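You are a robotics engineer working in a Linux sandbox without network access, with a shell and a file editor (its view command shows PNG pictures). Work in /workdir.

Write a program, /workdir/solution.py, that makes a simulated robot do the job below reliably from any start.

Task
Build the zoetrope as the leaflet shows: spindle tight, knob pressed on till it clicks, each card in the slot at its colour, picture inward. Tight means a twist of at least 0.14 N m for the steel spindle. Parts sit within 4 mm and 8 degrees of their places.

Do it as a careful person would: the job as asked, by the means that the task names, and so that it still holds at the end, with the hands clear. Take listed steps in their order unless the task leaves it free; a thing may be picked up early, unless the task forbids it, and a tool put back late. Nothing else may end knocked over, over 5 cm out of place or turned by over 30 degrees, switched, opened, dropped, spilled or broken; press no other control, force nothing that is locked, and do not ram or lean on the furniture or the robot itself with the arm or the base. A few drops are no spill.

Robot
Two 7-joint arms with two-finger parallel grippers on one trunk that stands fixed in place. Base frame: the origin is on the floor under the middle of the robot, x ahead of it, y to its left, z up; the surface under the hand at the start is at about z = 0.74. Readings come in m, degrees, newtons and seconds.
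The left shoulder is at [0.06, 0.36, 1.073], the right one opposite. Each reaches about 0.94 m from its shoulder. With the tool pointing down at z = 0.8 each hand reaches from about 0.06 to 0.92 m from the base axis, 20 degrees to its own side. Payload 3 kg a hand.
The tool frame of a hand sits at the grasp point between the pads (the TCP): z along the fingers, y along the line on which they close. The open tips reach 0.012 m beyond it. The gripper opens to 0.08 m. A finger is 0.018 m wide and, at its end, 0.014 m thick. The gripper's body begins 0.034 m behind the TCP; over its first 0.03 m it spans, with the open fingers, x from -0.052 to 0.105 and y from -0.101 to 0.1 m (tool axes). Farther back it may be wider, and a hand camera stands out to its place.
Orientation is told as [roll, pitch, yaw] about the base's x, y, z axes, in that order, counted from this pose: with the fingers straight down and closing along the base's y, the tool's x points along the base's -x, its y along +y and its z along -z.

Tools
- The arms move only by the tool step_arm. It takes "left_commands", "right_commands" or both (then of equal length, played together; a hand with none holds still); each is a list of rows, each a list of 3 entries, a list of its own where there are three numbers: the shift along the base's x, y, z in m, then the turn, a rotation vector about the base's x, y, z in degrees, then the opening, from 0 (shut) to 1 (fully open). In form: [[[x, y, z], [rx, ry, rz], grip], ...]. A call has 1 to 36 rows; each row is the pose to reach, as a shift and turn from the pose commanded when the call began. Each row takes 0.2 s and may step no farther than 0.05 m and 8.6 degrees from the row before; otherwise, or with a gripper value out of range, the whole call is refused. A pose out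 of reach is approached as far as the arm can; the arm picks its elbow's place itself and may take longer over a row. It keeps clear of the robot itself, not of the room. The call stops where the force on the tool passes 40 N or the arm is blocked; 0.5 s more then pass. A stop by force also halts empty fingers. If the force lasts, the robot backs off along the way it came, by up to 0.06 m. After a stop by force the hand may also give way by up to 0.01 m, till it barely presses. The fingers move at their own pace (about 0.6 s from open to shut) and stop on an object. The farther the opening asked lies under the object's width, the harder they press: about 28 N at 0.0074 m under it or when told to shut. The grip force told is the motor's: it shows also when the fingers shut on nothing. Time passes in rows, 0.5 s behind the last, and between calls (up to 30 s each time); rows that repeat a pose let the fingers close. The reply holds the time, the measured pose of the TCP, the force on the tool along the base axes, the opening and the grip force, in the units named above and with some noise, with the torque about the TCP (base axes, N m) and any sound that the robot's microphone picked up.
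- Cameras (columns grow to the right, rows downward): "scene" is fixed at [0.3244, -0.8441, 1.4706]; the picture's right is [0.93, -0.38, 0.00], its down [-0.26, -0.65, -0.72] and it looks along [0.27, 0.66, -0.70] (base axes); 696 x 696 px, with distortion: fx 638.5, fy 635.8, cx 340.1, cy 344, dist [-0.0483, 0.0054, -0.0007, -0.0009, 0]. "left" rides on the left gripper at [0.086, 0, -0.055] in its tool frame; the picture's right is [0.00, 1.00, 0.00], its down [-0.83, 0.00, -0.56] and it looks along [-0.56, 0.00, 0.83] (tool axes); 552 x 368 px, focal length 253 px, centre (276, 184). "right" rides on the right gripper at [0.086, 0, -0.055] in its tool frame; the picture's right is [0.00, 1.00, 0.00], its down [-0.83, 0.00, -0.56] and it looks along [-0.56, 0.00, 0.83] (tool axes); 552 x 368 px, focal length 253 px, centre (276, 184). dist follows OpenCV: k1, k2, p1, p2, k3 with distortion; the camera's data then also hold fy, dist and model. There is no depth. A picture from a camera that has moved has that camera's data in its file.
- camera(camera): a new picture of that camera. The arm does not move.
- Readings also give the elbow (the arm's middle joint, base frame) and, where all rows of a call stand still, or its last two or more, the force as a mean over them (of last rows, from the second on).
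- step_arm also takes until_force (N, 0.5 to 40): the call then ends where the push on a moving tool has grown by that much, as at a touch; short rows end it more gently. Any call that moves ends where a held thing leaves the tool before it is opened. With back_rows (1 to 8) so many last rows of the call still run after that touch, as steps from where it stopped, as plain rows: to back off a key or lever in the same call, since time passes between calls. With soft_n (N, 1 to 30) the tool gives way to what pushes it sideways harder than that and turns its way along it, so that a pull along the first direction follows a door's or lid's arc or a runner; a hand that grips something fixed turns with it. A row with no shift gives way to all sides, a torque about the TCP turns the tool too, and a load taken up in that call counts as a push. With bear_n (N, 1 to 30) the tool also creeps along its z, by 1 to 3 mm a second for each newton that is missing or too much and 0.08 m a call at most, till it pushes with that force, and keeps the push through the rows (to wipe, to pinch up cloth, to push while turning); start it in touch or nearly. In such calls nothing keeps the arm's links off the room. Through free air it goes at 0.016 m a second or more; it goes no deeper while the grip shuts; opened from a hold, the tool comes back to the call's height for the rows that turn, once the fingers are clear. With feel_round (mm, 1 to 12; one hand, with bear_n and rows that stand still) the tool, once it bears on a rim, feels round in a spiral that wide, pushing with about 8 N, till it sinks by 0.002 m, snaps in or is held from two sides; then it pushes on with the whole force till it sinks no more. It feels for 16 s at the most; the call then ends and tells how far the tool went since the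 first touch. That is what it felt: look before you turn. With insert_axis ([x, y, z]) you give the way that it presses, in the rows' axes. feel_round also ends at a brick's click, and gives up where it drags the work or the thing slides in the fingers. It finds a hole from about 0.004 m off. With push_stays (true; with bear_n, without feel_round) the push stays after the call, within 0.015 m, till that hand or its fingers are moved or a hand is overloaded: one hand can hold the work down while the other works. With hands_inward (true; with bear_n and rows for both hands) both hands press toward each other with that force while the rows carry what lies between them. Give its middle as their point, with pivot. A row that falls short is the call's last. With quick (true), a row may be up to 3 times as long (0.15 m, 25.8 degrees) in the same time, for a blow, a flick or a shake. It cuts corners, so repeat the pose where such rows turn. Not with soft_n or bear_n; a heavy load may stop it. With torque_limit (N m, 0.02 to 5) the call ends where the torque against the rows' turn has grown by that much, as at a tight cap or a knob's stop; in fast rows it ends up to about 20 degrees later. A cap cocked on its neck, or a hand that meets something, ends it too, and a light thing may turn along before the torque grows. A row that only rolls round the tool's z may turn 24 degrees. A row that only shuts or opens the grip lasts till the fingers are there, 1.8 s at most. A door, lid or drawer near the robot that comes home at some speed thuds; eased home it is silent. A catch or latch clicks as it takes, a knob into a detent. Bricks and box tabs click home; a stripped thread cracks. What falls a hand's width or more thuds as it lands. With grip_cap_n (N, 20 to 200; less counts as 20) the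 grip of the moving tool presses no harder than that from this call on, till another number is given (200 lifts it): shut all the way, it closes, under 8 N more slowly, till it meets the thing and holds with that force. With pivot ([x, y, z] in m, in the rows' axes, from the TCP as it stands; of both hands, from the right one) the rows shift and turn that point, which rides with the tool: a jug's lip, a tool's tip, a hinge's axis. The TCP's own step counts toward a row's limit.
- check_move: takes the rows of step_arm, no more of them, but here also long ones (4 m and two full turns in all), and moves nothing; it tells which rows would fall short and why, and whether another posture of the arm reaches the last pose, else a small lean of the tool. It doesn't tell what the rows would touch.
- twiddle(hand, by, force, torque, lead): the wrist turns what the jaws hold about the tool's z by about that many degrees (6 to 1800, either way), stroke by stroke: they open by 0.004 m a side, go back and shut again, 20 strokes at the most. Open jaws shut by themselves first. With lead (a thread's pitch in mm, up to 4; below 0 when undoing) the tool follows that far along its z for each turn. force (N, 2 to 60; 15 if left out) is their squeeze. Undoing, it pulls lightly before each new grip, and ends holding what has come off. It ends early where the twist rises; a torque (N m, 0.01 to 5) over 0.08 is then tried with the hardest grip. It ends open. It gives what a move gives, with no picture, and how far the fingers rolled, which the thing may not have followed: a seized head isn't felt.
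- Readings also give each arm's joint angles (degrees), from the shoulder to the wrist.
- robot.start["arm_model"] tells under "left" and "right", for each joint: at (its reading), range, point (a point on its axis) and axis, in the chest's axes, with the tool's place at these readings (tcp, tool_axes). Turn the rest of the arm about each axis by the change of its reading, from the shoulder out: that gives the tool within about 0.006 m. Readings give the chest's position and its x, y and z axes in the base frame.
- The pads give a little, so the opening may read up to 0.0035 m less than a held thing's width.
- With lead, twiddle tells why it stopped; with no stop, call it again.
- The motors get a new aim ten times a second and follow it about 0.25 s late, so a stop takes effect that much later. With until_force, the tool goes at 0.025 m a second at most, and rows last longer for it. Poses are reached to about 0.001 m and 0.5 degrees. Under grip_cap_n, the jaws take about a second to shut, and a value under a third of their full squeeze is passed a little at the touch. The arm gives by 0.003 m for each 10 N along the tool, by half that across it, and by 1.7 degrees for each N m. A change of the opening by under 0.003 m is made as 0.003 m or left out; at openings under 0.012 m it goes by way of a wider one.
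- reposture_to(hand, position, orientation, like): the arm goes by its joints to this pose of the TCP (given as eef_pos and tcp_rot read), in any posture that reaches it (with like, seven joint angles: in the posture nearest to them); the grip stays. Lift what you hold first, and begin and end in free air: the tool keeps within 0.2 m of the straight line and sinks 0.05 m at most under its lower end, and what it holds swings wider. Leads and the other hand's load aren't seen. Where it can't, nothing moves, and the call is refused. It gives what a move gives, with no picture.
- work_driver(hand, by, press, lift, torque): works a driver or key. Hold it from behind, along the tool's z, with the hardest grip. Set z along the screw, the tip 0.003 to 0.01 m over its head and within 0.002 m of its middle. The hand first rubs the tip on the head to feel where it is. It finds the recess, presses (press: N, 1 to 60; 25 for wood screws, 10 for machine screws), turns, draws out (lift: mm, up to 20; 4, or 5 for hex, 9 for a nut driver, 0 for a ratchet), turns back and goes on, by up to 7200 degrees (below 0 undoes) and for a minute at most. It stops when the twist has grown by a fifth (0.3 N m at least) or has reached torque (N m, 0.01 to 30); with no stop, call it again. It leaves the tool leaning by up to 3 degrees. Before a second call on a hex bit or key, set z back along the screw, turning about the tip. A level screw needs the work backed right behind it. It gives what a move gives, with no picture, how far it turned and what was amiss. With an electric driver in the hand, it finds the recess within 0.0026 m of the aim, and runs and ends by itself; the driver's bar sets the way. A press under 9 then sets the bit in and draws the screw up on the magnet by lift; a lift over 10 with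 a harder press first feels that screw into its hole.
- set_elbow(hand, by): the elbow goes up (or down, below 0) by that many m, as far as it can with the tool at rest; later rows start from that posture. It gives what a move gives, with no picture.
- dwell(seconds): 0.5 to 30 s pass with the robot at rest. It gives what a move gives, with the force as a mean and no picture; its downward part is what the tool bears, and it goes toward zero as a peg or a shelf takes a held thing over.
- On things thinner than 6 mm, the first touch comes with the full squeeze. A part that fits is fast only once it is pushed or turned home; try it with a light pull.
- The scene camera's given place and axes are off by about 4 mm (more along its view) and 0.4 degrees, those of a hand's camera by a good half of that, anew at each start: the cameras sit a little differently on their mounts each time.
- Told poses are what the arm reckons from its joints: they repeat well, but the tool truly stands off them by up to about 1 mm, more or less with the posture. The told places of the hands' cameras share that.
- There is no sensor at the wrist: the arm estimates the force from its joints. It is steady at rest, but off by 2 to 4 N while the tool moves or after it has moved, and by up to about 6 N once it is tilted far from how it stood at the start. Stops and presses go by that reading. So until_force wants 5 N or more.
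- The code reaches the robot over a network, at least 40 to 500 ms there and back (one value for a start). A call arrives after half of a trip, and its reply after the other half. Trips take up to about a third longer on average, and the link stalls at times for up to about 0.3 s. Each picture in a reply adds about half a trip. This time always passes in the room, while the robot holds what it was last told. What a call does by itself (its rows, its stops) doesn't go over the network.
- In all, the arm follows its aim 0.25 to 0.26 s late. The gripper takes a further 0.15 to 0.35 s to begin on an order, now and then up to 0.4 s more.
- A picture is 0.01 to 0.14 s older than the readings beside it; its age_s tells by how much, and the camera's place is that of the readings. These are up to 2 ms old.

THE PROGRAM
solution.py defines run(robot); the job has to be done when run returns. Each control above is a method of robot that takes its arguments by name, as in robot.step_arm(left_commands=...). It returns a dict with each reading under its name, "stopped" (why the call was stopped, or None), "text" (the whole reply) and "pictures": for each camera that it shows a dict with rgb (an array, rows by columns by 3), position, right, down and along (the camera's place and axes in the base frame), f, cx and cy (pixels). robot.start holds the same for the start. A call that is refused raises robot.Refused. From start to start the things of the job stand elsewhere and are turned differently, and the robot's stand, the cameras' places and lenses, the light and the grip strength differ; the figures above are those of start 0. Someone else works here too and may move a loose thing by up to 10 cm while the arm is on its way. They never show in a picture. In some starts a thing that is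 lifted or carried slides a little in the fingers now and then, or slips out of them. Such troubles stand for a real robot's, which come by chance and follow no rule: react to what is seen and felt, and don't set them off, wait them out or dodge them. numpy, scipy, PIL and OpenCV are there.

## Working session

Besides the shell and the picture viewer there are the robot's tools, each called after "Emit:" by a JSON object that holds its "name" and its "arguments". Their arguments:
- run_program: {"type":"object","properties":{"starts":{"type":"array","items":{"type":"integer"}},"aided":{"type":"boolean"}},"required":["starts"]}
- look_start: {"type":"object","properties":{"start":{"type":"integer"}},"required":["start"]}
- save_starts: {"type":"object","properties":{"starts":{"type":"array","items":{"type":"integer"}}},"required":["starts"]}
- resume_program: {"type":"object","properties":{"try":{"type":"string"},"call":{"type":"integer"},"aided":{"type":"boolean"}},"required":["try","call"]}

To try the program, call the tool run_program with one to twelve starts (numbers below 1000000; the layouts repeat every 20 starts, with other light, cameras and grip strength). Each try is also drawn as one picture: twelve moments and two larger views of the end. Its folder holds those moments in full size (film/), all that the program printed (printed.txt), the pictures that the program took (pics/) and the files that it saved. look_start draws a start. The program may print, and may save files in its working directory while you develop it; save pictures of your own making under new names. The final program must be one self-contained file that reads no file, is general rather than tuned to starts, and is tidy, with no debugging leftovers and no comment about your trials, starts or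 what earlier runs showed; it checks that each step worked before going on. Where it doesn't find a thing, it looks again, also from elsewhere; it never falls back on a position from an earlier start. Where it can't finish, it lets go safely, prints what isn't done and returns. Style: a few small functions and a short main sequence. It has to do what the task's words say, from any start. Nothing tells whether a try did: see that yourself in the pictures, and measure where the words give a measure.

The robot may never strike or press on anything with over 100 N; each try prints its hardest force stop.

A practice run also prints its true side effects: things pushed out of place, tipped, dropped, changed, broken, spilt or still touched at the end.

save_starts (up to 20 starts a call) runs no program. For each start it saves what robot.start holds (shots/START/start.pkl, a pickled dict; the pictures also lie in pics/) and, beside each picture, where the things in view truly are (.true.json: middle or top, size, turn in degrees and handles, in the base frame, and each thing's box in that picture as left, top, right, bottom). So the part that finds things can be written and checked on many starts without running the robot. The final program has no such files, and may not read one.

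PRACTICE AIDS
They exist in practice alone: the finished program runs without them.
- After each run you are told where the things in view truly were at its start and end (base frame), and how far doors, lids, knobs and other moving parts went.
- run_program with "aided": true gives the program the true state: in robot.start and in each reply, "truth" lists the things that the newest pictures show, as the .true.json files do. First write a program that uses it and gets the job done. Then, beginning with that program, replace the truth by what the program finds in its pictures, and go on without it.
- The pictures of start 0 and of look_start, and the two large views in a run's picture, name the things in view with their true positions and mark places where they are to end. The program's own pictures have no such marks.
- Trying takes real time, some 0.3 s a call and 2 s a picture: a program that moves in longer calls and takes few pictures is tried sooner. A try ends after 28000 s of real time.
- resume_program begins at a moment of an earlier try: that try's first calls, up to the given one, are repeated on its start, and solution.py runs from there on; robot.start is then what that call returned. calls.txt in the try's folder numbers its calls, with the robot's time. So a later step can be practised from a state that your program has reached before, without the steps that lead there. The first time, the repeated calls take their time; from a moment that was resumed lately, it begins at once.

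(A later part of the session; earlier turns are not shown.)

```bash
cd /workdir; cat sol/30_shapes.py sol/40_find.py
```

```text
def circle(radius, height, middle=(0.0, 0.0)):
    """Points and tangents of a level circle."""
    angle = np.linspace(0, 2 * np.pi, int(np.clip(radius * 3000, 8, 96)), endpoint=False)
    cos, sin = np.cos(angle), np.sin(angle)
    return np.c_[middle[0] + radius * cos, middle[1] + radius * sin, height + 0 * cos, -sin, cos, 0 * cos]


def line(start, end):
    """Points and tangents of a straight edge."""
    start, end = np.array(start, float), np.array(end, float)
    count = int(np.linalg.norm(end - start) / 0.002) + 1
    share = (np.arange(count)[:, None] + 0.5) / count
    return np.c_[start + share * (end - start), np.tile(unit(end - start), (count, 1))]


def slot_side(index):
    """From the dish's middle toward the dot and slot of a colour, in the dish's frame."""
    angle = np.radians(-30.0 * index)
    return np.array([np.cos(angle), np.sin(angle), 0.0])


class Turned:
    """A turned part: its profile as (radius, height) in mm from the bottom up, and further rims."""

    def __init__(self, name, width, profile, rims=()):
        self.name, self.width = name, width
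        self.profile, self.rims = np.array(profile) / 1000, np.array(rims) / 1000
        self.radius = self.profile[:, 0].max()

    def outline(self, eye):
        """The edges that show from the eye, in the part's own frame."""
        radius, height = self.profile.T
        faces = unit(np.diff(self.profile, axis=0)[:, ::-1] * [1, -1])
        reach, side = np.hypot(*eye[:2]), np.arctan2(eye[1], eye[0])
        edges = [circle(*rim) for rim in self.rims]
        for k in range(1, len(radius) - 1):
            rim = circle(radius[k], height[k])
            sight = np.c_[rim[:, :2] @ eye[:2] / radius[k] - radius[k], eye[2] - rim[:, 2]]
            sharp = faces[k - 1] @ faces[k] < 0.6
            edges.append(rim[sharp | ((sight @ faces[k - 1] > 0) != (sight @ faces[k] > 0))])
        for k in np.flatnonzero(faces[:, 0] > 0.01):
            cos = (radius[k] - faces[k, 1] / faces[k, 0] * (eye[2] - height[k])) / (reach + 1e-9)
            for angle in side + np.arccos(cos) * np.array([-1, 1]) if abs(cos) < 1 else ():
                edges.append(line(*[[r * np.cos(angle), r * np.sin(angle), z] for r, z in self.profile[k:k + 2]]))
        edges = np.vstack(edges)
        ray = edges[:, None, :3] + unit(eye - edges[:, :3])[:, None] * np.geomspace(0.001, 0.13, 40)[:, None]
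        wall = np.interp(ray[..., 2], height + 1e-7 * np.arange(len(height)), radius)
        return edges[(np.hypot(ray[..., 0], ray[..., 1]) > wall - 0.0003).all(1)]

    def hull(self):
        """Points all over the part."""
        sides = np.vstack([line([*a, 0], [*b, 0]) for a, b in zip(self.profile, self.profile[1:])])
        return np.vstack([circle(r, z)[::2, :3] for r, z in sides[::2, :2]])


class Dish:
    """The dish, told by its twelve dots and the top of its hub; its origin is under its middle."""
    name, width, radius = "dish", 0.03, 0.088

    def outline(self, eye):
        return np.vstack([circle(0.01, 0.0055, 0.056 * slot_side(k)) for k in range(12)] + [circle(0.015, 0.0295)])

    def hull(self):
        return np.vstack([circle(r, z)[:, :3] for r, z in [(0.088, 0.018), (0.076, 0.018), (0.015, 0.03)]])


class Card:
    """A card: its origin is in its top edge, y runs along that edge and the picture faces -x."""
    name, width, radius = "card", 0.002, 0.018

    def outline(self, eye):
        face = 0.001 * np.sign(eye[0])
        edges = [line([x, -0.018, 0], [x, 0.018, 0]) for x in (-face, face)]
        for y in (-0.018, 0.018):
            shown = (-face, face) if eye[1] / y > 1 else (face,)
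            edges += [line([x, y, -0.07], [x, y, 0]) for x in shown] + [line([-face, y, 0], [face, y, 0])]
        return np.vstack(edges)

    def hull(self):
        return self.outline(np.array([-1.0, 0.0, 0.0]))[::2, :3]


FOOT = Turned("foot", 0.04, [(0, 4.5), (65, 4.5), (65, 12), (20, 24.4), (20, 34), (0, 34)], [(4.1, 34)])
SPINDLE = Turned("spindle", 0.008, [(0, -16.5), (3.9, -16.5), (3.9, -6.3), (14.1, -6.3), (14.1, 6.3), (3.9, 6.3),
                                    (3.9, 58.4), (0, 58.4)])
RING = Turned("ring", 0.024, [(0, -5), (11, -5), (12, -4), (12, 4), (11, 5), (0, 5)],
              [(4.5, -5), (4.5, 5), (11, -5), (11, 5)])
KNOB = Turned("knob", 0.024, [(0, -9), (9.4, -9), (11.8, -5.7), (11.8, 2.7), (9.6, 7.6), (0, 7.6)],
              [(4.2, -9), (9.4, -9)])
DISH, CARD = Dish(), Card()


class Part:
    """A shape at a pose, with how well the pictures bear it out (0 to 1)."""

    def __init__(self, shape, pos, rot=np.eye(3), score=0.0):
        self.shape, self.pos, self.rot, self.score = shape, np.array(pos, float), rot, score
        self.axis = rot[:, 2]

    def at(self, local):
        return self.pos + np.asarray(local) @ self.rot.T

    def outline(self, view):
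        edges = self.shape.outline((view.eye - self.pos) @ self.rot)
        return self.at(edges[:, :3]), edges[:, 3:] @ self.rot.T


def grid(span, step):
    steps = np.arange(-round(span / step), round(span / step) + 1) * step
    return np.stack(np.meshgrid(steps, steps, [0.0], indexing="ij"), -1).reshape(-1, 3)


def scan(part, views, shifts, blur=1.5):
    """The part at that one of the shifts where the pictures' edges agree best with its outline."""
    total, seen, count = np.zeros(len(shifts)), 1e-6, 0
    for view in views:
        points, tangents = part.outline(view)
        nx, ny = view.normals(points, tangents).T
        lengths = np.linalg.norm(np.cross(tangents, unit(points - view.eye)), axis=1)
        pixels = view.project(points + shifts[:, None])
        total += (sample(view.grain(blur), pixels) * np.c_[nx * nx - ny * ny, 2 * nx * ny]).sum(2) @ lengths
        seen += sample(view.clear, pixels) @ lengths
        count = max(count, lengths.sum())
    scores = total / (seen + 0.25 * count)
    return Part(part.shape, part.pos + shifts[scores.argmax()], part.rot, scores.max())


def nearest_edges(view, points, tangents, reach):
    """For outline points: the picture's best edge across each, its normal and its weight."""
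    pixels, normals = view.project(points), view.normals(points, tangents)
    steps = np.arange(-reach - 1.5, reach + 1.6, 0.5)
    across = pixels[:, None] + steps[:, None] * normals[:, None]
    tones = sum(sample(view.lab, across + side * normals[:, None, ::-1] * [1, -1]) for side in (-1, 0, 1)) / 3
    slope = np.linalg.norm(tones[:, 4:] - tones[:, :-4], axis=2)
    tops = (slope[:, 1:-1] >= slope[:, :-2]) & (slope[:, 1:-1] > slope[:, 2:])
    merit = tops * np.sqrt(slope[:, 1:-1]) * np.exp(-(steps[3:-3] / reach) ** 2)
    pick = merit.argmax(1) + 1
    low, top, high = (slope[np.arange(len(pick)), pick + k] for k in (-1, 0, 1))
    offset = steps[pick + 2] + np.clip(0.25 * (high - low) / np.maximum(2 * top - low - high, 1e-6), -1, 1)
    weight = (merit.max(1) > 0) * np.minimum(top / 12, 1) * (sample(view.clear, pixels) > 0.99)
    return pixels + offset[:, None] * normals, normals, weight


def fit(part, views, spread, axes=np.eye(3), calibrate=None, reaches=(6, 4, 3, 2, 2)):
    """Bring the part's outline onto the edges in the pictures.

    spread tells how far it may shift and turn along the axes; with calibrate, that arm's camera
    mount is fitted too.
    """
    spread = np.r_[spread[:3], np.radians(spread[3:]), [0.003] * 3, [0.008] * 3]
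    free = np.flatnonzero(spread[:12 if calibrate else 6])

    def posed(values):
        change = np.zeros(12)
        change[free] = values * spread[free]
        if calibrate:
            calibrate.mount = change[6:]
        turn = Rotation.from_rotvec(axes @ change[3:6]).as_matrix()
        return Part(part.shape, part.pos + axes @ change[:3], turn @ part.rot)

    def misses(values):
        moved = posed(values)
        rows = [((view.project(moved.at(local)) - pixels) * normals).sum(1) * weight
                for view, local, pixels, normals, weight in matches]
        rows = np.concatenate(rows) / (0.25 * reach)
        return np.r_[np.sign(rows) * np.sqrt(np.log1p(rows ** 2)), values]

    values = np.zeros(len(free))
    for reach in reaches:
        now, matches = posed(values), []
        for view in views:
            points, tangents = now.outline(view)
            matches.append((view, (points - now.pos) @ now.rot, *nearest_edges(view, points, tangents, reach)))
        values = least_squares(misses, values, method="lm", xtol=1e-4, ftol=1e-4).x
    return scan(posed(values), views, grid(0, 1), blur=1.0)


def turned(yaw, tilt=0.0):
    """A part's axes: its own axis tilted from the vertical toward the heading yaw."""
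    return Rotation.from_euler("ZY", [yaw, tilt], degrees=True).as_matrix()


def area(xs, ys, height, step):
    return np.stack(np.meshgrid(np.arange(*xs, step), np.arange(*ys, step), [height]), -1).reshape(-1, 3)


def apart(a, b):
    """Distance on the level."""
    return np.linalg.norm((a - b)[..., :2], axis=-1)


def blurred(image, sigma):
    return cv2.GaussianBlur(np.float32(image), (0, 0), sigma)


def redness(view, sigma=2):
    return blurred(view.lab[..., 1] / (view.lab[..., 0] + 20), sigma)


def yellowness(view, sigma=2):
    return blurred((view.lab[..., 2] - 0.5 * abs(view.lab[..., 1])) / (view.lab[..., 0] + 20), sigma)


def glitter(view):
    """High where edges of all directions meet on something small and colourless."""
    grain = view.grain(1.0)
    mixed = blurred(np.linalg.norm(grain, axis=2), 5) - np.linalg.norm(blurred(grain, 5), axis=2)
    mixed *= blurred(np.hypot(view.lab[..., 1], view.lab[..., 2]) < 16, 4)
    return mixed - blurred(mixed, 25)


def from_above(views, measure, points, rank=0.5):
    """A measure of the pictures at points in space, at that rank among the views that see each."""
    values = []
    for view in views:
        pixels = view.project(points)
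        values.append(np.where(sample(view.clear, pixels) > 0.99, sample(measure(view), pixels), np.inf))
    values = np.sort(values, axis=0)
    chosen = np.int32(np.maximum(np.isfinite(values).sum(0) - 1, 0) * rank)
    return np.nan_to_num(np.take_along_axis(values, chosen[None], 0)[0], posinf=0.0)


def facing(views, point, count=3):
    """The nearest views that show a point; the nearest of all, if none does."""
    views = sorted(views, key=lambda view: np.linalg.norm(view.eye - point))
    seeing = [view for view in views if sample(view.clear, view.project(point + grid(0.01, 0.01))).mean() > 0.6]
    return seeing[:count] or views[:1]


def ranked(parts):
    return sorted(parts, key=lambda part: -part.score)


def standing(part):
    return abs(part.axis[2]) > 0.9


def refit(part, views):
    """Fit a part at rest, keeping what its rest settles."""
    if not standing(part):
        return fit(part, views, [0.004, 0.004, 0.0007, 8, 8, 8])
    if part.shape is CARD:
        return fit(part, views, [0.003, 0.003, 0, 0, 1.5, 2], part.rot)
    return fit(part, views, [0.004, 0.004, 0, 0, 0, 4 * (part.shape is DISH)])


def follow(part, views, span=0.006):
    """The part as the pictures show it now, if it is within a span of where it was."""
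    return refit(scan(part, views, grid(span, 0.001)), views)


def rests(shape):
    """The ways a small part can come to rest: the height of its origin and its axes."""
    if shape is SPINDLE:
        lying = [(TABLE + 0.015, 101), (TABLE + 0.015, 78), (BOARD + 0.015, 101)]
        return [(BOARD + 0.007, turned(0))] + [(z, turned(yaw, tilt)) for z, tilt in lying for yaw in range(0, 360, 12)]
    flat = [(0.005, turned(0))] if shape is RING else [(0.009, turned(0)), (0.009, turned(0, 180))]
    on_edge = [(0.012, turned(yaw, 90)) for yaw in range(0, 180, 15)]
    return [(level + z, rot) for level in (TABLE, BOARD) for z, rot in flat + on_edge]


def spot_small(shape, views, points, others, count=6):
    """Finds of the spindle, ring or knob among the points and off the other parts, the best first."""
    values = from_above(views, {SPINDLE: glitter, RING: yellowness, KNOB: redness}[shape], points)
    for other in others:
        values[apart(points, other.pos) < other.shape.radius + 0.003 + abs(other.pos[2] - BOARD) / 2] = 0
    finds, highest = [], values.max()
    while len(finds) < count and values.max() > 0.4 * highest:
        spot, value = points[values.argmax()], values.max()
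        values[apart(points, spot) < 0.02] = 0
        near = facing(views, spot)
        trials = ranked(scan(Part(shape, [*spot[:2], z], rot), near, grid(0.012, 0.002), 2.0) for z, rot in rests(shape))
        finds.append(ranked(refit(trial, near) for trial in trials[:4])[0])
        if shape is not SPINDLE:
            finds[-1].score *= min(1.0, value / 0.5) ** 2
    return ranked(finds)


def spot_foot(views, points):
    red = from_above(views, lambda view: redness(view, 12), points)
    foot = Part(FOOT, [*points[red.argmax()][:2], TABLE])
    views = facing(views, foot.pos)
    return follow(scan(foot, views, grid(0.051, 0.003), 2.5), views, 0.003)


def spot_dish(views, points, level):
    """The dish on a level: the place and turn at which its ring of dots shows their colours."""
    ring = np.array([0.056 * slot_side(k / 6) for k in range(72)])
    places = np.c_[points[:, :2], np.full(len(points), level + 0.0055)][:, None] + ring
    tones, weights = 0.0, 1e-6
    for view in views:
        pixels = view.project(places)
        clear = sample(view.clear, pixels)[..., None]
        tones, weights = tones + clear * sample(view.lab, pixels), weights + clear
    tones = (tones / weights)[:, (np.arange(72)[:, None] + 6 * np.arange(12)) % 72]
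    tones -= tones.mean(2, keepdims=True)
    match = np.einsum("pykc,kc->py", tones, TONES - TONES.mean(0)) / (np.sqrt((tones ** 2).sum((2, 3))) + 50)
    place, turn = np.unravel_index(match.argmax(), match.shape)
    dish = Part(DISH, [*points[place][:2], level], turned(-5.0 * turn))
    return follow(dish, facing(views, dish.pos))


def spot_wood(views, points):
    """The points that lie on the wooden boards."""
    values = from_above(views, lambda view: yellowness(view, 0.7), points, rank=0.0)
    return points[values > np.percentile(values, [30, 95]).mean()]


def spot_cards(views, tiles):
    """The cards that stand among the tiles, the best first."""
    wood = lambda view: cv2.dilate(yellowness(view), np.ones((25, 25)))
    trials, cards = [], []
    for tile in tiles[from_above(views, wood, tiles - (RACK_TOP - BOARD) * UP) > 0.15]:
        near = facing(views, tile)
        trials.append(ranked(scan(Part(CARD, tile, turned(yaw)), near, grid(0.021, 0.003))
                             for yaw in range(-60, 61, 10))[0])
    for card in ranked(follow(trial, facing(views, trial.pos), 0.002) for trial in ranked(trials)[:30]):
        if card.score > 0.48 and all(apart(card.pos, other.pos) > 0.04 for other in cards):
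            cards.append(card)
    return cards


def card_patch(card, view, top, bottom):
    """The tones of a card's face between two depths under its top edge."""
    across, down = np.meshgrid(np.linspace(-0.012, 0.012, 12), np.linspace(-top, -bottom, 8))
    return sample(view.lab, view.project(card.at(np.c_[0 * down.ravel(), across.ravel(), down.ravel()])))


def card_tone(card, views):
    """A card's colour, freed of the light on it by the white of its picture."""
    tones = []
    for view in facing(views, card.pos - 0.03 * UP):
        colour = np.median(card_patch(card, view, 0.01, 0.03), axis=0)
        white = np.percentile(card_patch(card, view, 0.044, 0.06)[:, 0], 75)
        tones.append((colour + [16, 0, 0]) * np.clip(102 / (white + 16), 0.8, 1.5) - [16, 0, 0])
    return np.median(tones, axis=0)


def shows_picture(card, view):
    """Whether the face that is turned to the camera bears the picture; the back is plain."""
    return np.ptp(card_patch(card, view, 0.042, 0.068)[:, 1]) > 20


def name_cards(cards, views, colours):
    """Give each of the colours the card that suits it."""
    if not cards:
        return {}
    tones = np.array([card_tone(card, views) for card in cards])
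    cost = np.linalg.norm(tones[:, None] - np.array([COLOURS[colour] for colour in colours]), axis=2)
    return {colours[j]: cards[i] for i, j in zip(*linear_sum_assignment(cost ** 2)) if cost[i, j] < 40}
```

```bash
cd /workdir; cat sol/50_bench.py sol/60_hands.py
```

```text
Grip = namedtuple("Grip", "pos ang gap width")
SURE = {FOOT: 0.45, SPINDLE: 0.33, RING: 0.35, KNOB: 0.35, DISH: 0.45, CARD: 0.35}  # scores that count as seen
HOLD = {FOOT: (0.036, 0.07), SPINDLE: (0.037, 0.026), RING: (0.0085, 0.036), KNOB: (0.009, 0.036),
        DISH: (0.022, 0.05), CARD: (-0.006, 0.022)}  # the TCP's height over an upright part's origin; the opening


class Bench:
    """The robot and what it knows of the table."""

    def __init__(self, robot):
        self.robot, self.left, self.right = robot, Arm(robot, "left"), Arm(robot, "right")
        self.arms = (self.left, self.right)
        self.foot = self.dish = self.wood = None
        self.guesses, self.cards, self.built = {}, {}, []
        self.rack, self.searches = np.array([0.66, 0.32]), 0

    def other(self, arm):
        return self.left if arm is self.right else self.right

    def arm_for(self, point):
        """The arm on that side of the table, with the other one out of its way."""
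        return self.use(self.right if point[1] < 0.13 else self.left)

    def use(self, arm):
        idle = self.other(arm)
        if abs(idle.pos[1]) < 0.3 or idle.pos[0] > 0.42:
            idle.park()
        return arm

    def obstacles(self, *but):
        """Points on everything that stands about, but for some shapes."""
        parts = [self.foot, self.dish, *[finds[0] for finds in self.guesses.values() if finds]]
        parts = [part for part in parts if part.shape not in but] + list(self.cards.values())
        return np.vstack([self.wood] + [part.at(part.shape.hull()) for part in parts])


def sweep(arm, xs, ys, attempt):
    """Pictures from a grid of places over the table, which differ from one attempt to the next."""
    views = []
    for row, y in enumerate(ys):
        for x in xs[::1 - 2 * (row % 2)]:
            arm.go(np.array([x + 0.02 * attempt, y + 0.04 * attempt, 0.99]), [15 * attempt * arm.sign], 0.0)
            views.append(arm.look())
    return views


def survey_parts(bench, attempt=0):
    """Look over the table for the foot and for the parts that are still loose."""
    arm = bench.use(bench.right)
    views = sweep(arm, (0.44, 0.62), (-0.49, -0.27, -0.05), attempt)
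    if "dish" in bench.built:
        bench.dish = spot_dish(views, area((0.44, 0.84), (-0.25, 0.25), 0, 0.005), SEATS["dish"])
    else:
        bench.foot = spot_foot(views, area((0.42, 0.88), (-0.3, 0.25), BOARD, 0.005))
        places = area((0.44, 0.86), (-0.64, 0.1), 0, 0.006)
        bench.dish = ranked(spot_dish(views, places, level) for level in (BOARD, TABLE))[0]
    if not arm.mount.any():
        fit(bench.dish, views, [0.004, 0.004, 0, 0, 0, 3], calibrate=arm)
    bench.wood = spot_wood(views, area((0.38, 0.9), (-0.66, 0.3), BOARD, 0.002))
    places = area((0.39, 0.82), (-0.62, 0.16), 0.76, 0.002)
    bench.guesses = {shape: spot_small(shape, views, places, [bench.foot, bench.dish])
                     for shape in (SPINDLE, RING, KNOB) if shape.name not in bench.built}


def survey_cards(bench):
    """Look over the rack for the cards that are still in it."""
    x, y = bench.rack
    views = sweep(bench.use(bench.left), (x - 0.17, min(x - 0.01, 0.72)), (y + 0.08, y - 0.12), bench.searches % 3)
    cards = spot_cards(views, area((x - 0.25, x + 0.26), (y - 0.28, y + 0.28), RACK_TOP, 0.042))
    wanted = [colour for colour in COLOURS if colour not in bench.built]
    cards = [card for card in cards if apart(card.pos, bench.foot.pos) > 0.1][:len(wanted)]
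    bench.cards, bench.searches = name_cards(cards, views, wanted), bench.searches + 1
    if len(cards) > 5:
        bench.rack = np.mean([card.pos[:2] for card in cards], axis=0)


def survey(bench):
    for attempt in range(3):
        survey_parts(bench, attempt)
        if bench.foot.score > SURE[FOOT] and bench.dish.score > SURE[DISH]:
            break
    else:
        raise Mishap("the foot or the dish is not to be seen")
    survey_cards(bench)


def inspect(bench, guess):
    """Look at a loose part from two sides. Returns what is found near there, and the pictures."""
    arm, middle = bench.arm_for(guess.pos), np.r_[guess.pos[:2], 0.765]
    arm.gap = 0.08
    yaw = heading(middle - arm.shoulder)
    views = [arm.look_at(middle, yaw + side, -10, 0.19) for side in (-35, 35)]
    if guess.shape is DISH:
        finds = ranked(spot_dish(views, middle + grid(0.12, 0.005), level) for level in (BOARD, TABLE))
    else:
        finds = spot_small(guess.shape, views, middle + grid(0.12, 0.002), [bench.foot, bench.dish], 3)
    return finds[0] if finds else Part(guess.shape, middle), views


def locate(bench, shape):
    """Find a loose part and measure it from close by; search the table anew if it has gone."""
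    for attempt in range(3):
        for guess in [bench.dish] if shape is DISH else bench.guesses[shape][:attempt + 1]:
            for _ in range(2):
                part, views = inspect(bench, guess)
                if part.score > SURE[shape] and apart(part.pos, guess.pos) < 0.025:
                    remember(bench, part)
                    return part, views
                guess = part if part.score > SURE[shape] else guess
        survey_parts(bench, attempt + 1)
    raise Mishap(f"the {shape.name} is not to be found")


def remember(bench, part):
    if part.shape is FOOT:
        bench.foot = part
    elif part.shape is DISH:
        bench.dish = part
    elif part.shape is not CARD:
        bench.guesses[part.shape] = [part]


def see_base(bench, view):
    """Measure where the work stands: by its foot, or by its dish once that is on. Tells whether it is seen."""
    on = "dish" in bench.built
    base = follow(bench.dish if on else bench.foot, [view])
    if base.score < SURE[base.shape] or on and not dots_agree(base, view):
        places = bench.foot.pos + 0.02 * UP + grid(0.13, 0.004)
        base = spot_dish([view], places, SEATS["dish"]) if on else spot_foot([view], places)
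    if base.score > SURE[base.shape]:
        bench.foot = Part(FOOT, [*base.pos[:2], TABLE])
        remember(bench, base)
    return base.score > SURE[base.shape]


def find_base(bench):
    """Look for the work with a free hand, from afar and from several sides, and then from close by."""
    arm = bench.use(bench.left if bench.right.held else bench.right)
    for side in (0, -40, 40):
        yaw = heading(bench.foot.pos - arm.shoulder) + side
        look = lambda distance: arm.look_at(bench.foot.pos + 0.04 * UP, yaw, 10, distance)
        if see_base(bench, look(0.33)) and see_base(bench, look(0.24)):
            return
    raise Mishap("the work is not to be found")


def watch_base(bench, view):
    """Make sure by a picture that the work still stands where it did. Returns its axis."""
    old = bench.foot
    if not see_base(bench, view):
        find_base(bench)
        raise Mishap("the work was out of sight")
    if apart(bench.foot.pos, old.pos) > 0.004:
        raise Mishap("the work has moved")
    return bench.foot.pos * [1, 1, 0]


def dots_agree(dish, view):
    """Whether the dots show their colours where the dish's turn puts them."""
    pixels = view.project(dish.at([0.056 * slot_side(k) + 0.0055 * UP for k in range(12)]))
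    seen = sample(view.clear, pixels) > 0.99
    misfit = lambda turn: np.median(np.linalg.norm((sample(view.lab, pixels) - np.roll(TONES, turn, 0))[seen, 1:], axis=1))
    return seen.sum() > 3 and min(range(12), key=misfit) == 0


def calibrate(bench, arm):
    """Fit the mount of an arm's camera to pictures of the foot from several sides and heights."""
    bench.use(arm)
    arm.gap, views = 0.08, []
    for shift, height, turn in [(-0.08, 0.9, -70), (0.08, 0.9, -70), (0, 0.83, -70), (0, 0.86, 20),
                                (0, 0.83, 110), (0, 0.92, 110)]:
        yaw = arm.easy_yaw(bench.foot.pos) + turn * arm.sign
        arm.go(bench.foot.pos * [1, 1, 0] + [0, shift * arm.sign, height], [yaw], over=0.83 if views else 0.92)
        views.append(arm.look())
    before = arm.mount
    bench.foot = spot_foot(views[-2:], bench.foot.pos + 0.02 * UP + grid(0.13, 0.005))
    foot = fit(bench.foot, views, [0.01, 0.01, 0, 0, 0, 0], calibrate=arm, reaches=(12, 8, 5, 3, 2, 2))
    singles = [follow(foot, [view]) for view in views]
    if any(single.score < SURE[FOOT] or apart(single.pos, foot.pos) > 0.001 for single in singles):
        arm.mount = before
        raise Mishap("the pictures of the foot disagree")
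    bench.foot = foot


def clearance(cloud, pos, ang, gap):
    """How near the hand comes to the points, at a pose."""
    boxes = [((-0.03, -0.1, -0.12), (0.03, 0.1, -0.034)), ((-0.052, -0.02, -0.073), (-0.03, 0.02, -0.038)),
             ((0.03, -0.015, -0.07), (0.105, 0.015, -0.04)), ((-0.055, -0.055, -0.25), (0.055, 0.055, -0.1)),
             ((-0.009, gap / 2, -0.008), (0.009, gap / 2 + 0.014, 0.012)),
             ((-0.011, gap / 2, -0.034), (0.011, gap / 2 + 0.028, -0.008))]
    local = (cloud[(cloud[:, 2] > pos[2] - 0.012) & (apart(cloud, pos) < 0.22)] - pos) @ frame(*ang)
    local[:, 1] = abs(local[:, 1])
    outside = [np.maximum(np.array(low) - local, local - np.array(high)).max(1) for low, high in boxes]
    return np.min(outside, initial=0.1)


def grips(arm, part):
    """The ways to take a part from where it rests."""
    shape, (rise, gap), easy = part.shape, HOLD[part.shape], arm.easy_yaw(part.pos)
    if shape is CARD:
        return [Grip(part.at(rise * UP), (wrapped(heading(part.rot[:, 0]) + side, easy), 0, 0), gap, shape.width)
                for side in (-90, 90)]
    if standing(part):
        pos = part.pos + (rise if part.axis[2] > 0 else 0.012) * UP
        if arm.spare(pos) < 0.02:
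            return [Grip(pos, (heading(pos - arm.shoulder), -25, 0), gap, shape.width)]
        return [Grip(pos, (yaw * arm.sign, 0, 0), gap, shape.width) for yaw in range(-75, 106, 15)]
    if shape is SPINDLE:
        slope = np.degrees(np.arcsin(part.axis[2]))
        angles = [(wrapped(heading(part.axis) - 90 * side, easy), 0, slope * side) for side in (1, -1)]
        return [Grip(part.pos - 0.0172 * frame(*ang)[:, 2], ang, 0.025, 0.014) for ang in angles]
    level = unit(part.axis * [1, 1, 0])
    return [Grip(part.pos + 0.004 * UP + shift * level, (wrapped(heading(level) + side, easy), -8, 0), gap, shape.width)
            for shift in (0, -0.003, 0.003, -0.006, 0.006) for side in (0, 180)]


def safest_grip(bench, arm, part):
    """Which of the grips keeps the hand clear of things, with its wrist at ease and its slim side ahead."""
    cloud = bench.obstacles(part.shape)
    cloud = cloud[apart(cloud, part.pos) > part.shape.radius + 0.002]

    def merit(grip):
        strain = max(abs(grip.ang[0] - arm.easy_yaw(grip.pos)) - 150, 0) + 0.1 * abs(grip.ang[0])
        return min(clearance(cloud, *grip[:3]), 0.007) - 0.0001 * strain - 0.3 * apart(grip.pos, part.pos)

    return int(np.argmax([merit(grip) for grip in grips(arm, part)]))


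def shut_on(arm, part, width):
    """Close the fingers on a part and make sure that it is between them."""
    arm.jaws(0.0)
    if not width - max(0.0012, 0.15 * width) < arm.width < width + 0.003:
        raise Mishap(f"the fingers missed the {part.shape.name}")
    arm.held, arm.looks, arm.grip_width = arm.in_tool(part), None, arm.width


def grasp(arm, part, grip):
    """Go down to a grip from over it, take the part and lift it."""
    arm.free(grip.pos + 0.028 * UP, [wrapped(grip.ang[0], arm.ang[0]), *grip.ang[1:]])
    if arm.touch(grip.pos, 7):
        if arm.tcp[2] - grip.pos[2] > 0.003:
            raise Mishap(f"the fingers met something over the {part.shape.name}")
        arm.move(arm.pos + 0.001 * UP)
    shut_on(arm, part, grip.width)
    if part.shape is not CARD:
        regard(arm, arm.look())
    arm.plan(arm.pos + 0.02 * UP, step=0.01).free(arm.pos + 0.06 * UP)


def pick(bench, arm, part, views):
    """Take a part with its safest grip, after a last look from right over it."""
    choice = safest_grip(bench, arm, part)
    grip = grips(arm, part)[choice]
    arm.go(grip.pos + 0.045 * UP, grip.ang, grip.gap)
    view = arm.look()
    now = follow(part, [view], 0.008)
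    if now.score < 0.6 * SURE[part.shape] or apart(now.pos, part.pos) > 0.004:
        raise Mishap(f"the {part.shape.name} is no longer where it was")
    part = refit(part, views + [view])
    grasp(arm, part, grips(arm, part)[choice])


def holder(bench):
    """The arm that has a part between its fingers, if any."""
    for arm in bench.arms:
        if arm.held and arm.width < 0.5 * arm.grip_width:
            arm.held = None
    return next((arm for arm in bench.arms if arm.held), None)


def regard(arm, view):
    """Follow a slide of the held part in the fingers, by how its look has changed since they shut on it."""
    before = arm.looks or arm.held
    part = scan(arm.carried(before), [view], np.arange(0.002, -0.015, -0.0005)[:, None] * UP, 1.0)
    now = arm.in_tool(fit(part, [view], [0.0007, 0.0003, 0.002, 0.3, 1, 0], arm.axes, reaches=(4, 3, 2, 2)))
    if arm.looks and (np.linalg.norm(now.pos - before.pos) > 0.001 or np.linalg.norm(now.axis - before.axis) > 0.04):
        arm.held = Part(now.shape, arm.held.pos + now.pos - before.pos, now.rot @ before.rot.T @ arm.held.rot)
        arm.looks = now
    arm.looks = arm.looks or now


def show_card(bench, arm):
    """Measure how a card sits in the fingers. Its own hand sees it edge on, so the other one looks at it."""
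    arm.go(np.array([0.5, 0.12, 1.0]), [0], over=1.0)
    views = [bench.other(arm).look_at(arm.tcp - 0.035 * UP, yaw, -40, 0.3) for yaw in (65, 85)]
    card = arm.carried()
    tilts = [Rotation.from_rotvec(arm.axes[:, 1] * tilt, degrees=True).as_matrix() for tilt in range(-30, 31, 3)]
    shifts = grid(0.018, 0.0015)[:, [0, 2, 1]] @ arm.axes.T
    card = ranked(scan(Part(CARD, card.pos, tilt @ card.rot), views, shifts) for tilt in tilts)[0]
    card = fit(card, views, [0.002, 0.0003, 0.002, 0, 2, 0], arm.axes)
    bench.use(arm)
    if card.score > SURE[CARD]:
        arm.held = arm.in_tool(card)


def release(arm, gap, back):
    """Open the fingers and draw the hand back along itself."""
    arm.jaws(gap)
    arm.held = None
    arm.plan(arm.pos - 0.015 * arm.axes[:, 2], step=0.008).free(arm.pos - back * arm.axes[:, 2])


def free_place(bench, arm, ang, gap, near):
    """A place on the table, near a point, where the hand has room at an orientation."""
    cloud = bench.obstacles(arm.held.shape)[::3]
    places = area((0.45, 0.7), (-0.55, 0.2), TABLE + 0.014, 0.025)
    room = [min(clearance(cloud, place, ang, gap), apart(cloud, place).min() - 0.04, 0.02) for place in places]
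    return places[np.argmax(np.array(room) - 0.01 * apart(places, near))]


def lay_flat(bench, arm):
    """Set a ring or knob that was taken on its edge down aslant, so that it settles on its face."""
    ang, shape = (170 * arm.sign, 44, 0), arm.held.shape
    place = free_place(bench, arm, ang, 0.05, arm.shoulder + [0.42, 0.2 * arm.sign, 0])
    arm.go(place + 0.03 * UP, ang)
    arm.touch(place - 0.004 * UP, 5)
    arm.move(arm.pos + 0.001 * UP)
    remember(bench, arm.carried())
    release(arm, 0.045, 0.07)
    arm.free([*arm.pos[:2], 0.92])


def hand_over(bench, giver):
    """Pass a lying spindle or an upturned knob to the other hand, which takes it from its top."""
    taker, shape, sign = bench.other(giver), giver.held.shape, giver.sign
    if shape is SPINDLE:
        giving, taking = (0 if giver.held.axis[1] * sign > 0 else 180 * sign, 0, 0), (-90 * sign, -102, 0)
    else:
        giving, taking = (0, 0, 90 * sign), (90 * sign, 90, 0)
    rise, gap = HOLD[shape]
    giver.go(np.array([0.5, -0.02 * sign, 1.04]), giving, over=1.0)
    view = giver.look()
    regard(giver, view)
    way = frame(*taking)[:, 2]
    part = giver.carried()
    taker.park()
    taker.swing(part.at(rise * UP) - 0.14 * way, taking)
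    taker.free(part.at(rise * UP) - 0.04 * way, gap=gap)
    if taker.touch(part.at(rise * UP), 7):
        taker.free(taker.pos - 0.09 * way)
        raise Mishap(f"the other hand bumped into the {shape.name}")
    try:
        shut_on(taker, part, shape.width)
    except Mishap:
        release(taker, gap, 0.09)
        raise
    regard(taker, taker.look())
    release(giver, 0.045, 0.06)
    giver.free(giver.pos - [0, 0.1 * sign, 0])
    giver.park()
    taker.swing(np.array([0.55, 0.12 * sign, 1.04]), [0])


def fetch(bench, shape):
    """Get a part into a hand, the right way up. Returns that arm."""
    for _ in range(6):
        arm = holder(bench)
        if arm is None:
            part, views = locate(bench, shape)
            pick(bench, views[0].arm, part, views)
        elif arm.held.axis[2] < -0.8:
            return bench.use(arm)
        elif shape is SPINDLE or arm.held.axis[2] > 0.8:
            hand_over(bench, arm)
        else:
            lay_flat(bench, arm)
    raise Mishap(f"the {shape.name} does not come the right way up")


def upright(arm, yaw):
    """The tool's orientation at which the held part stands upright."""
    return yaw, np.degrees(np.arctan2(arm.held.axis[0], -arm.held.axis[2])), 0.0


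def carry(arm, goal, yaw, over=0.92):
    """Bring the held part's origin to a point, upright."""
    ang = upright(arm, yaw)
    arm.go(goal - frame(*ang) @ arm.held.pos, ang, over=over)


def lower(arm, goal, yaw, entry, slack):
    """Lower the held part from just over its entry to the goal, feeling for the hole if it stands on a rim.

    Tells whether it has come to rest on something, within the slack over the goal.
    """
    carry(arm, np.r_[goal[:2], entry + 0.008], yaw)
    arm.free(arm.pos + (goal - arm.carried().pos) * [1, 1, 0])
    above = lambda: arm.carried().pos[2] - goal[2]
    rests = arm.touch(arm.pos - above() * UP)
    if above() > slack and arm.held.shape is not CARD:
        arm.move(hold=2, bear_n=8, feel_round=4)
        arm.pos = arm.tcp
        rests = arm.touch(arm.pos - above() * UP)
    if above() > slack:
        raise Mishap(f"the {arm.held.shape.name} does not go in")
    return rests
```

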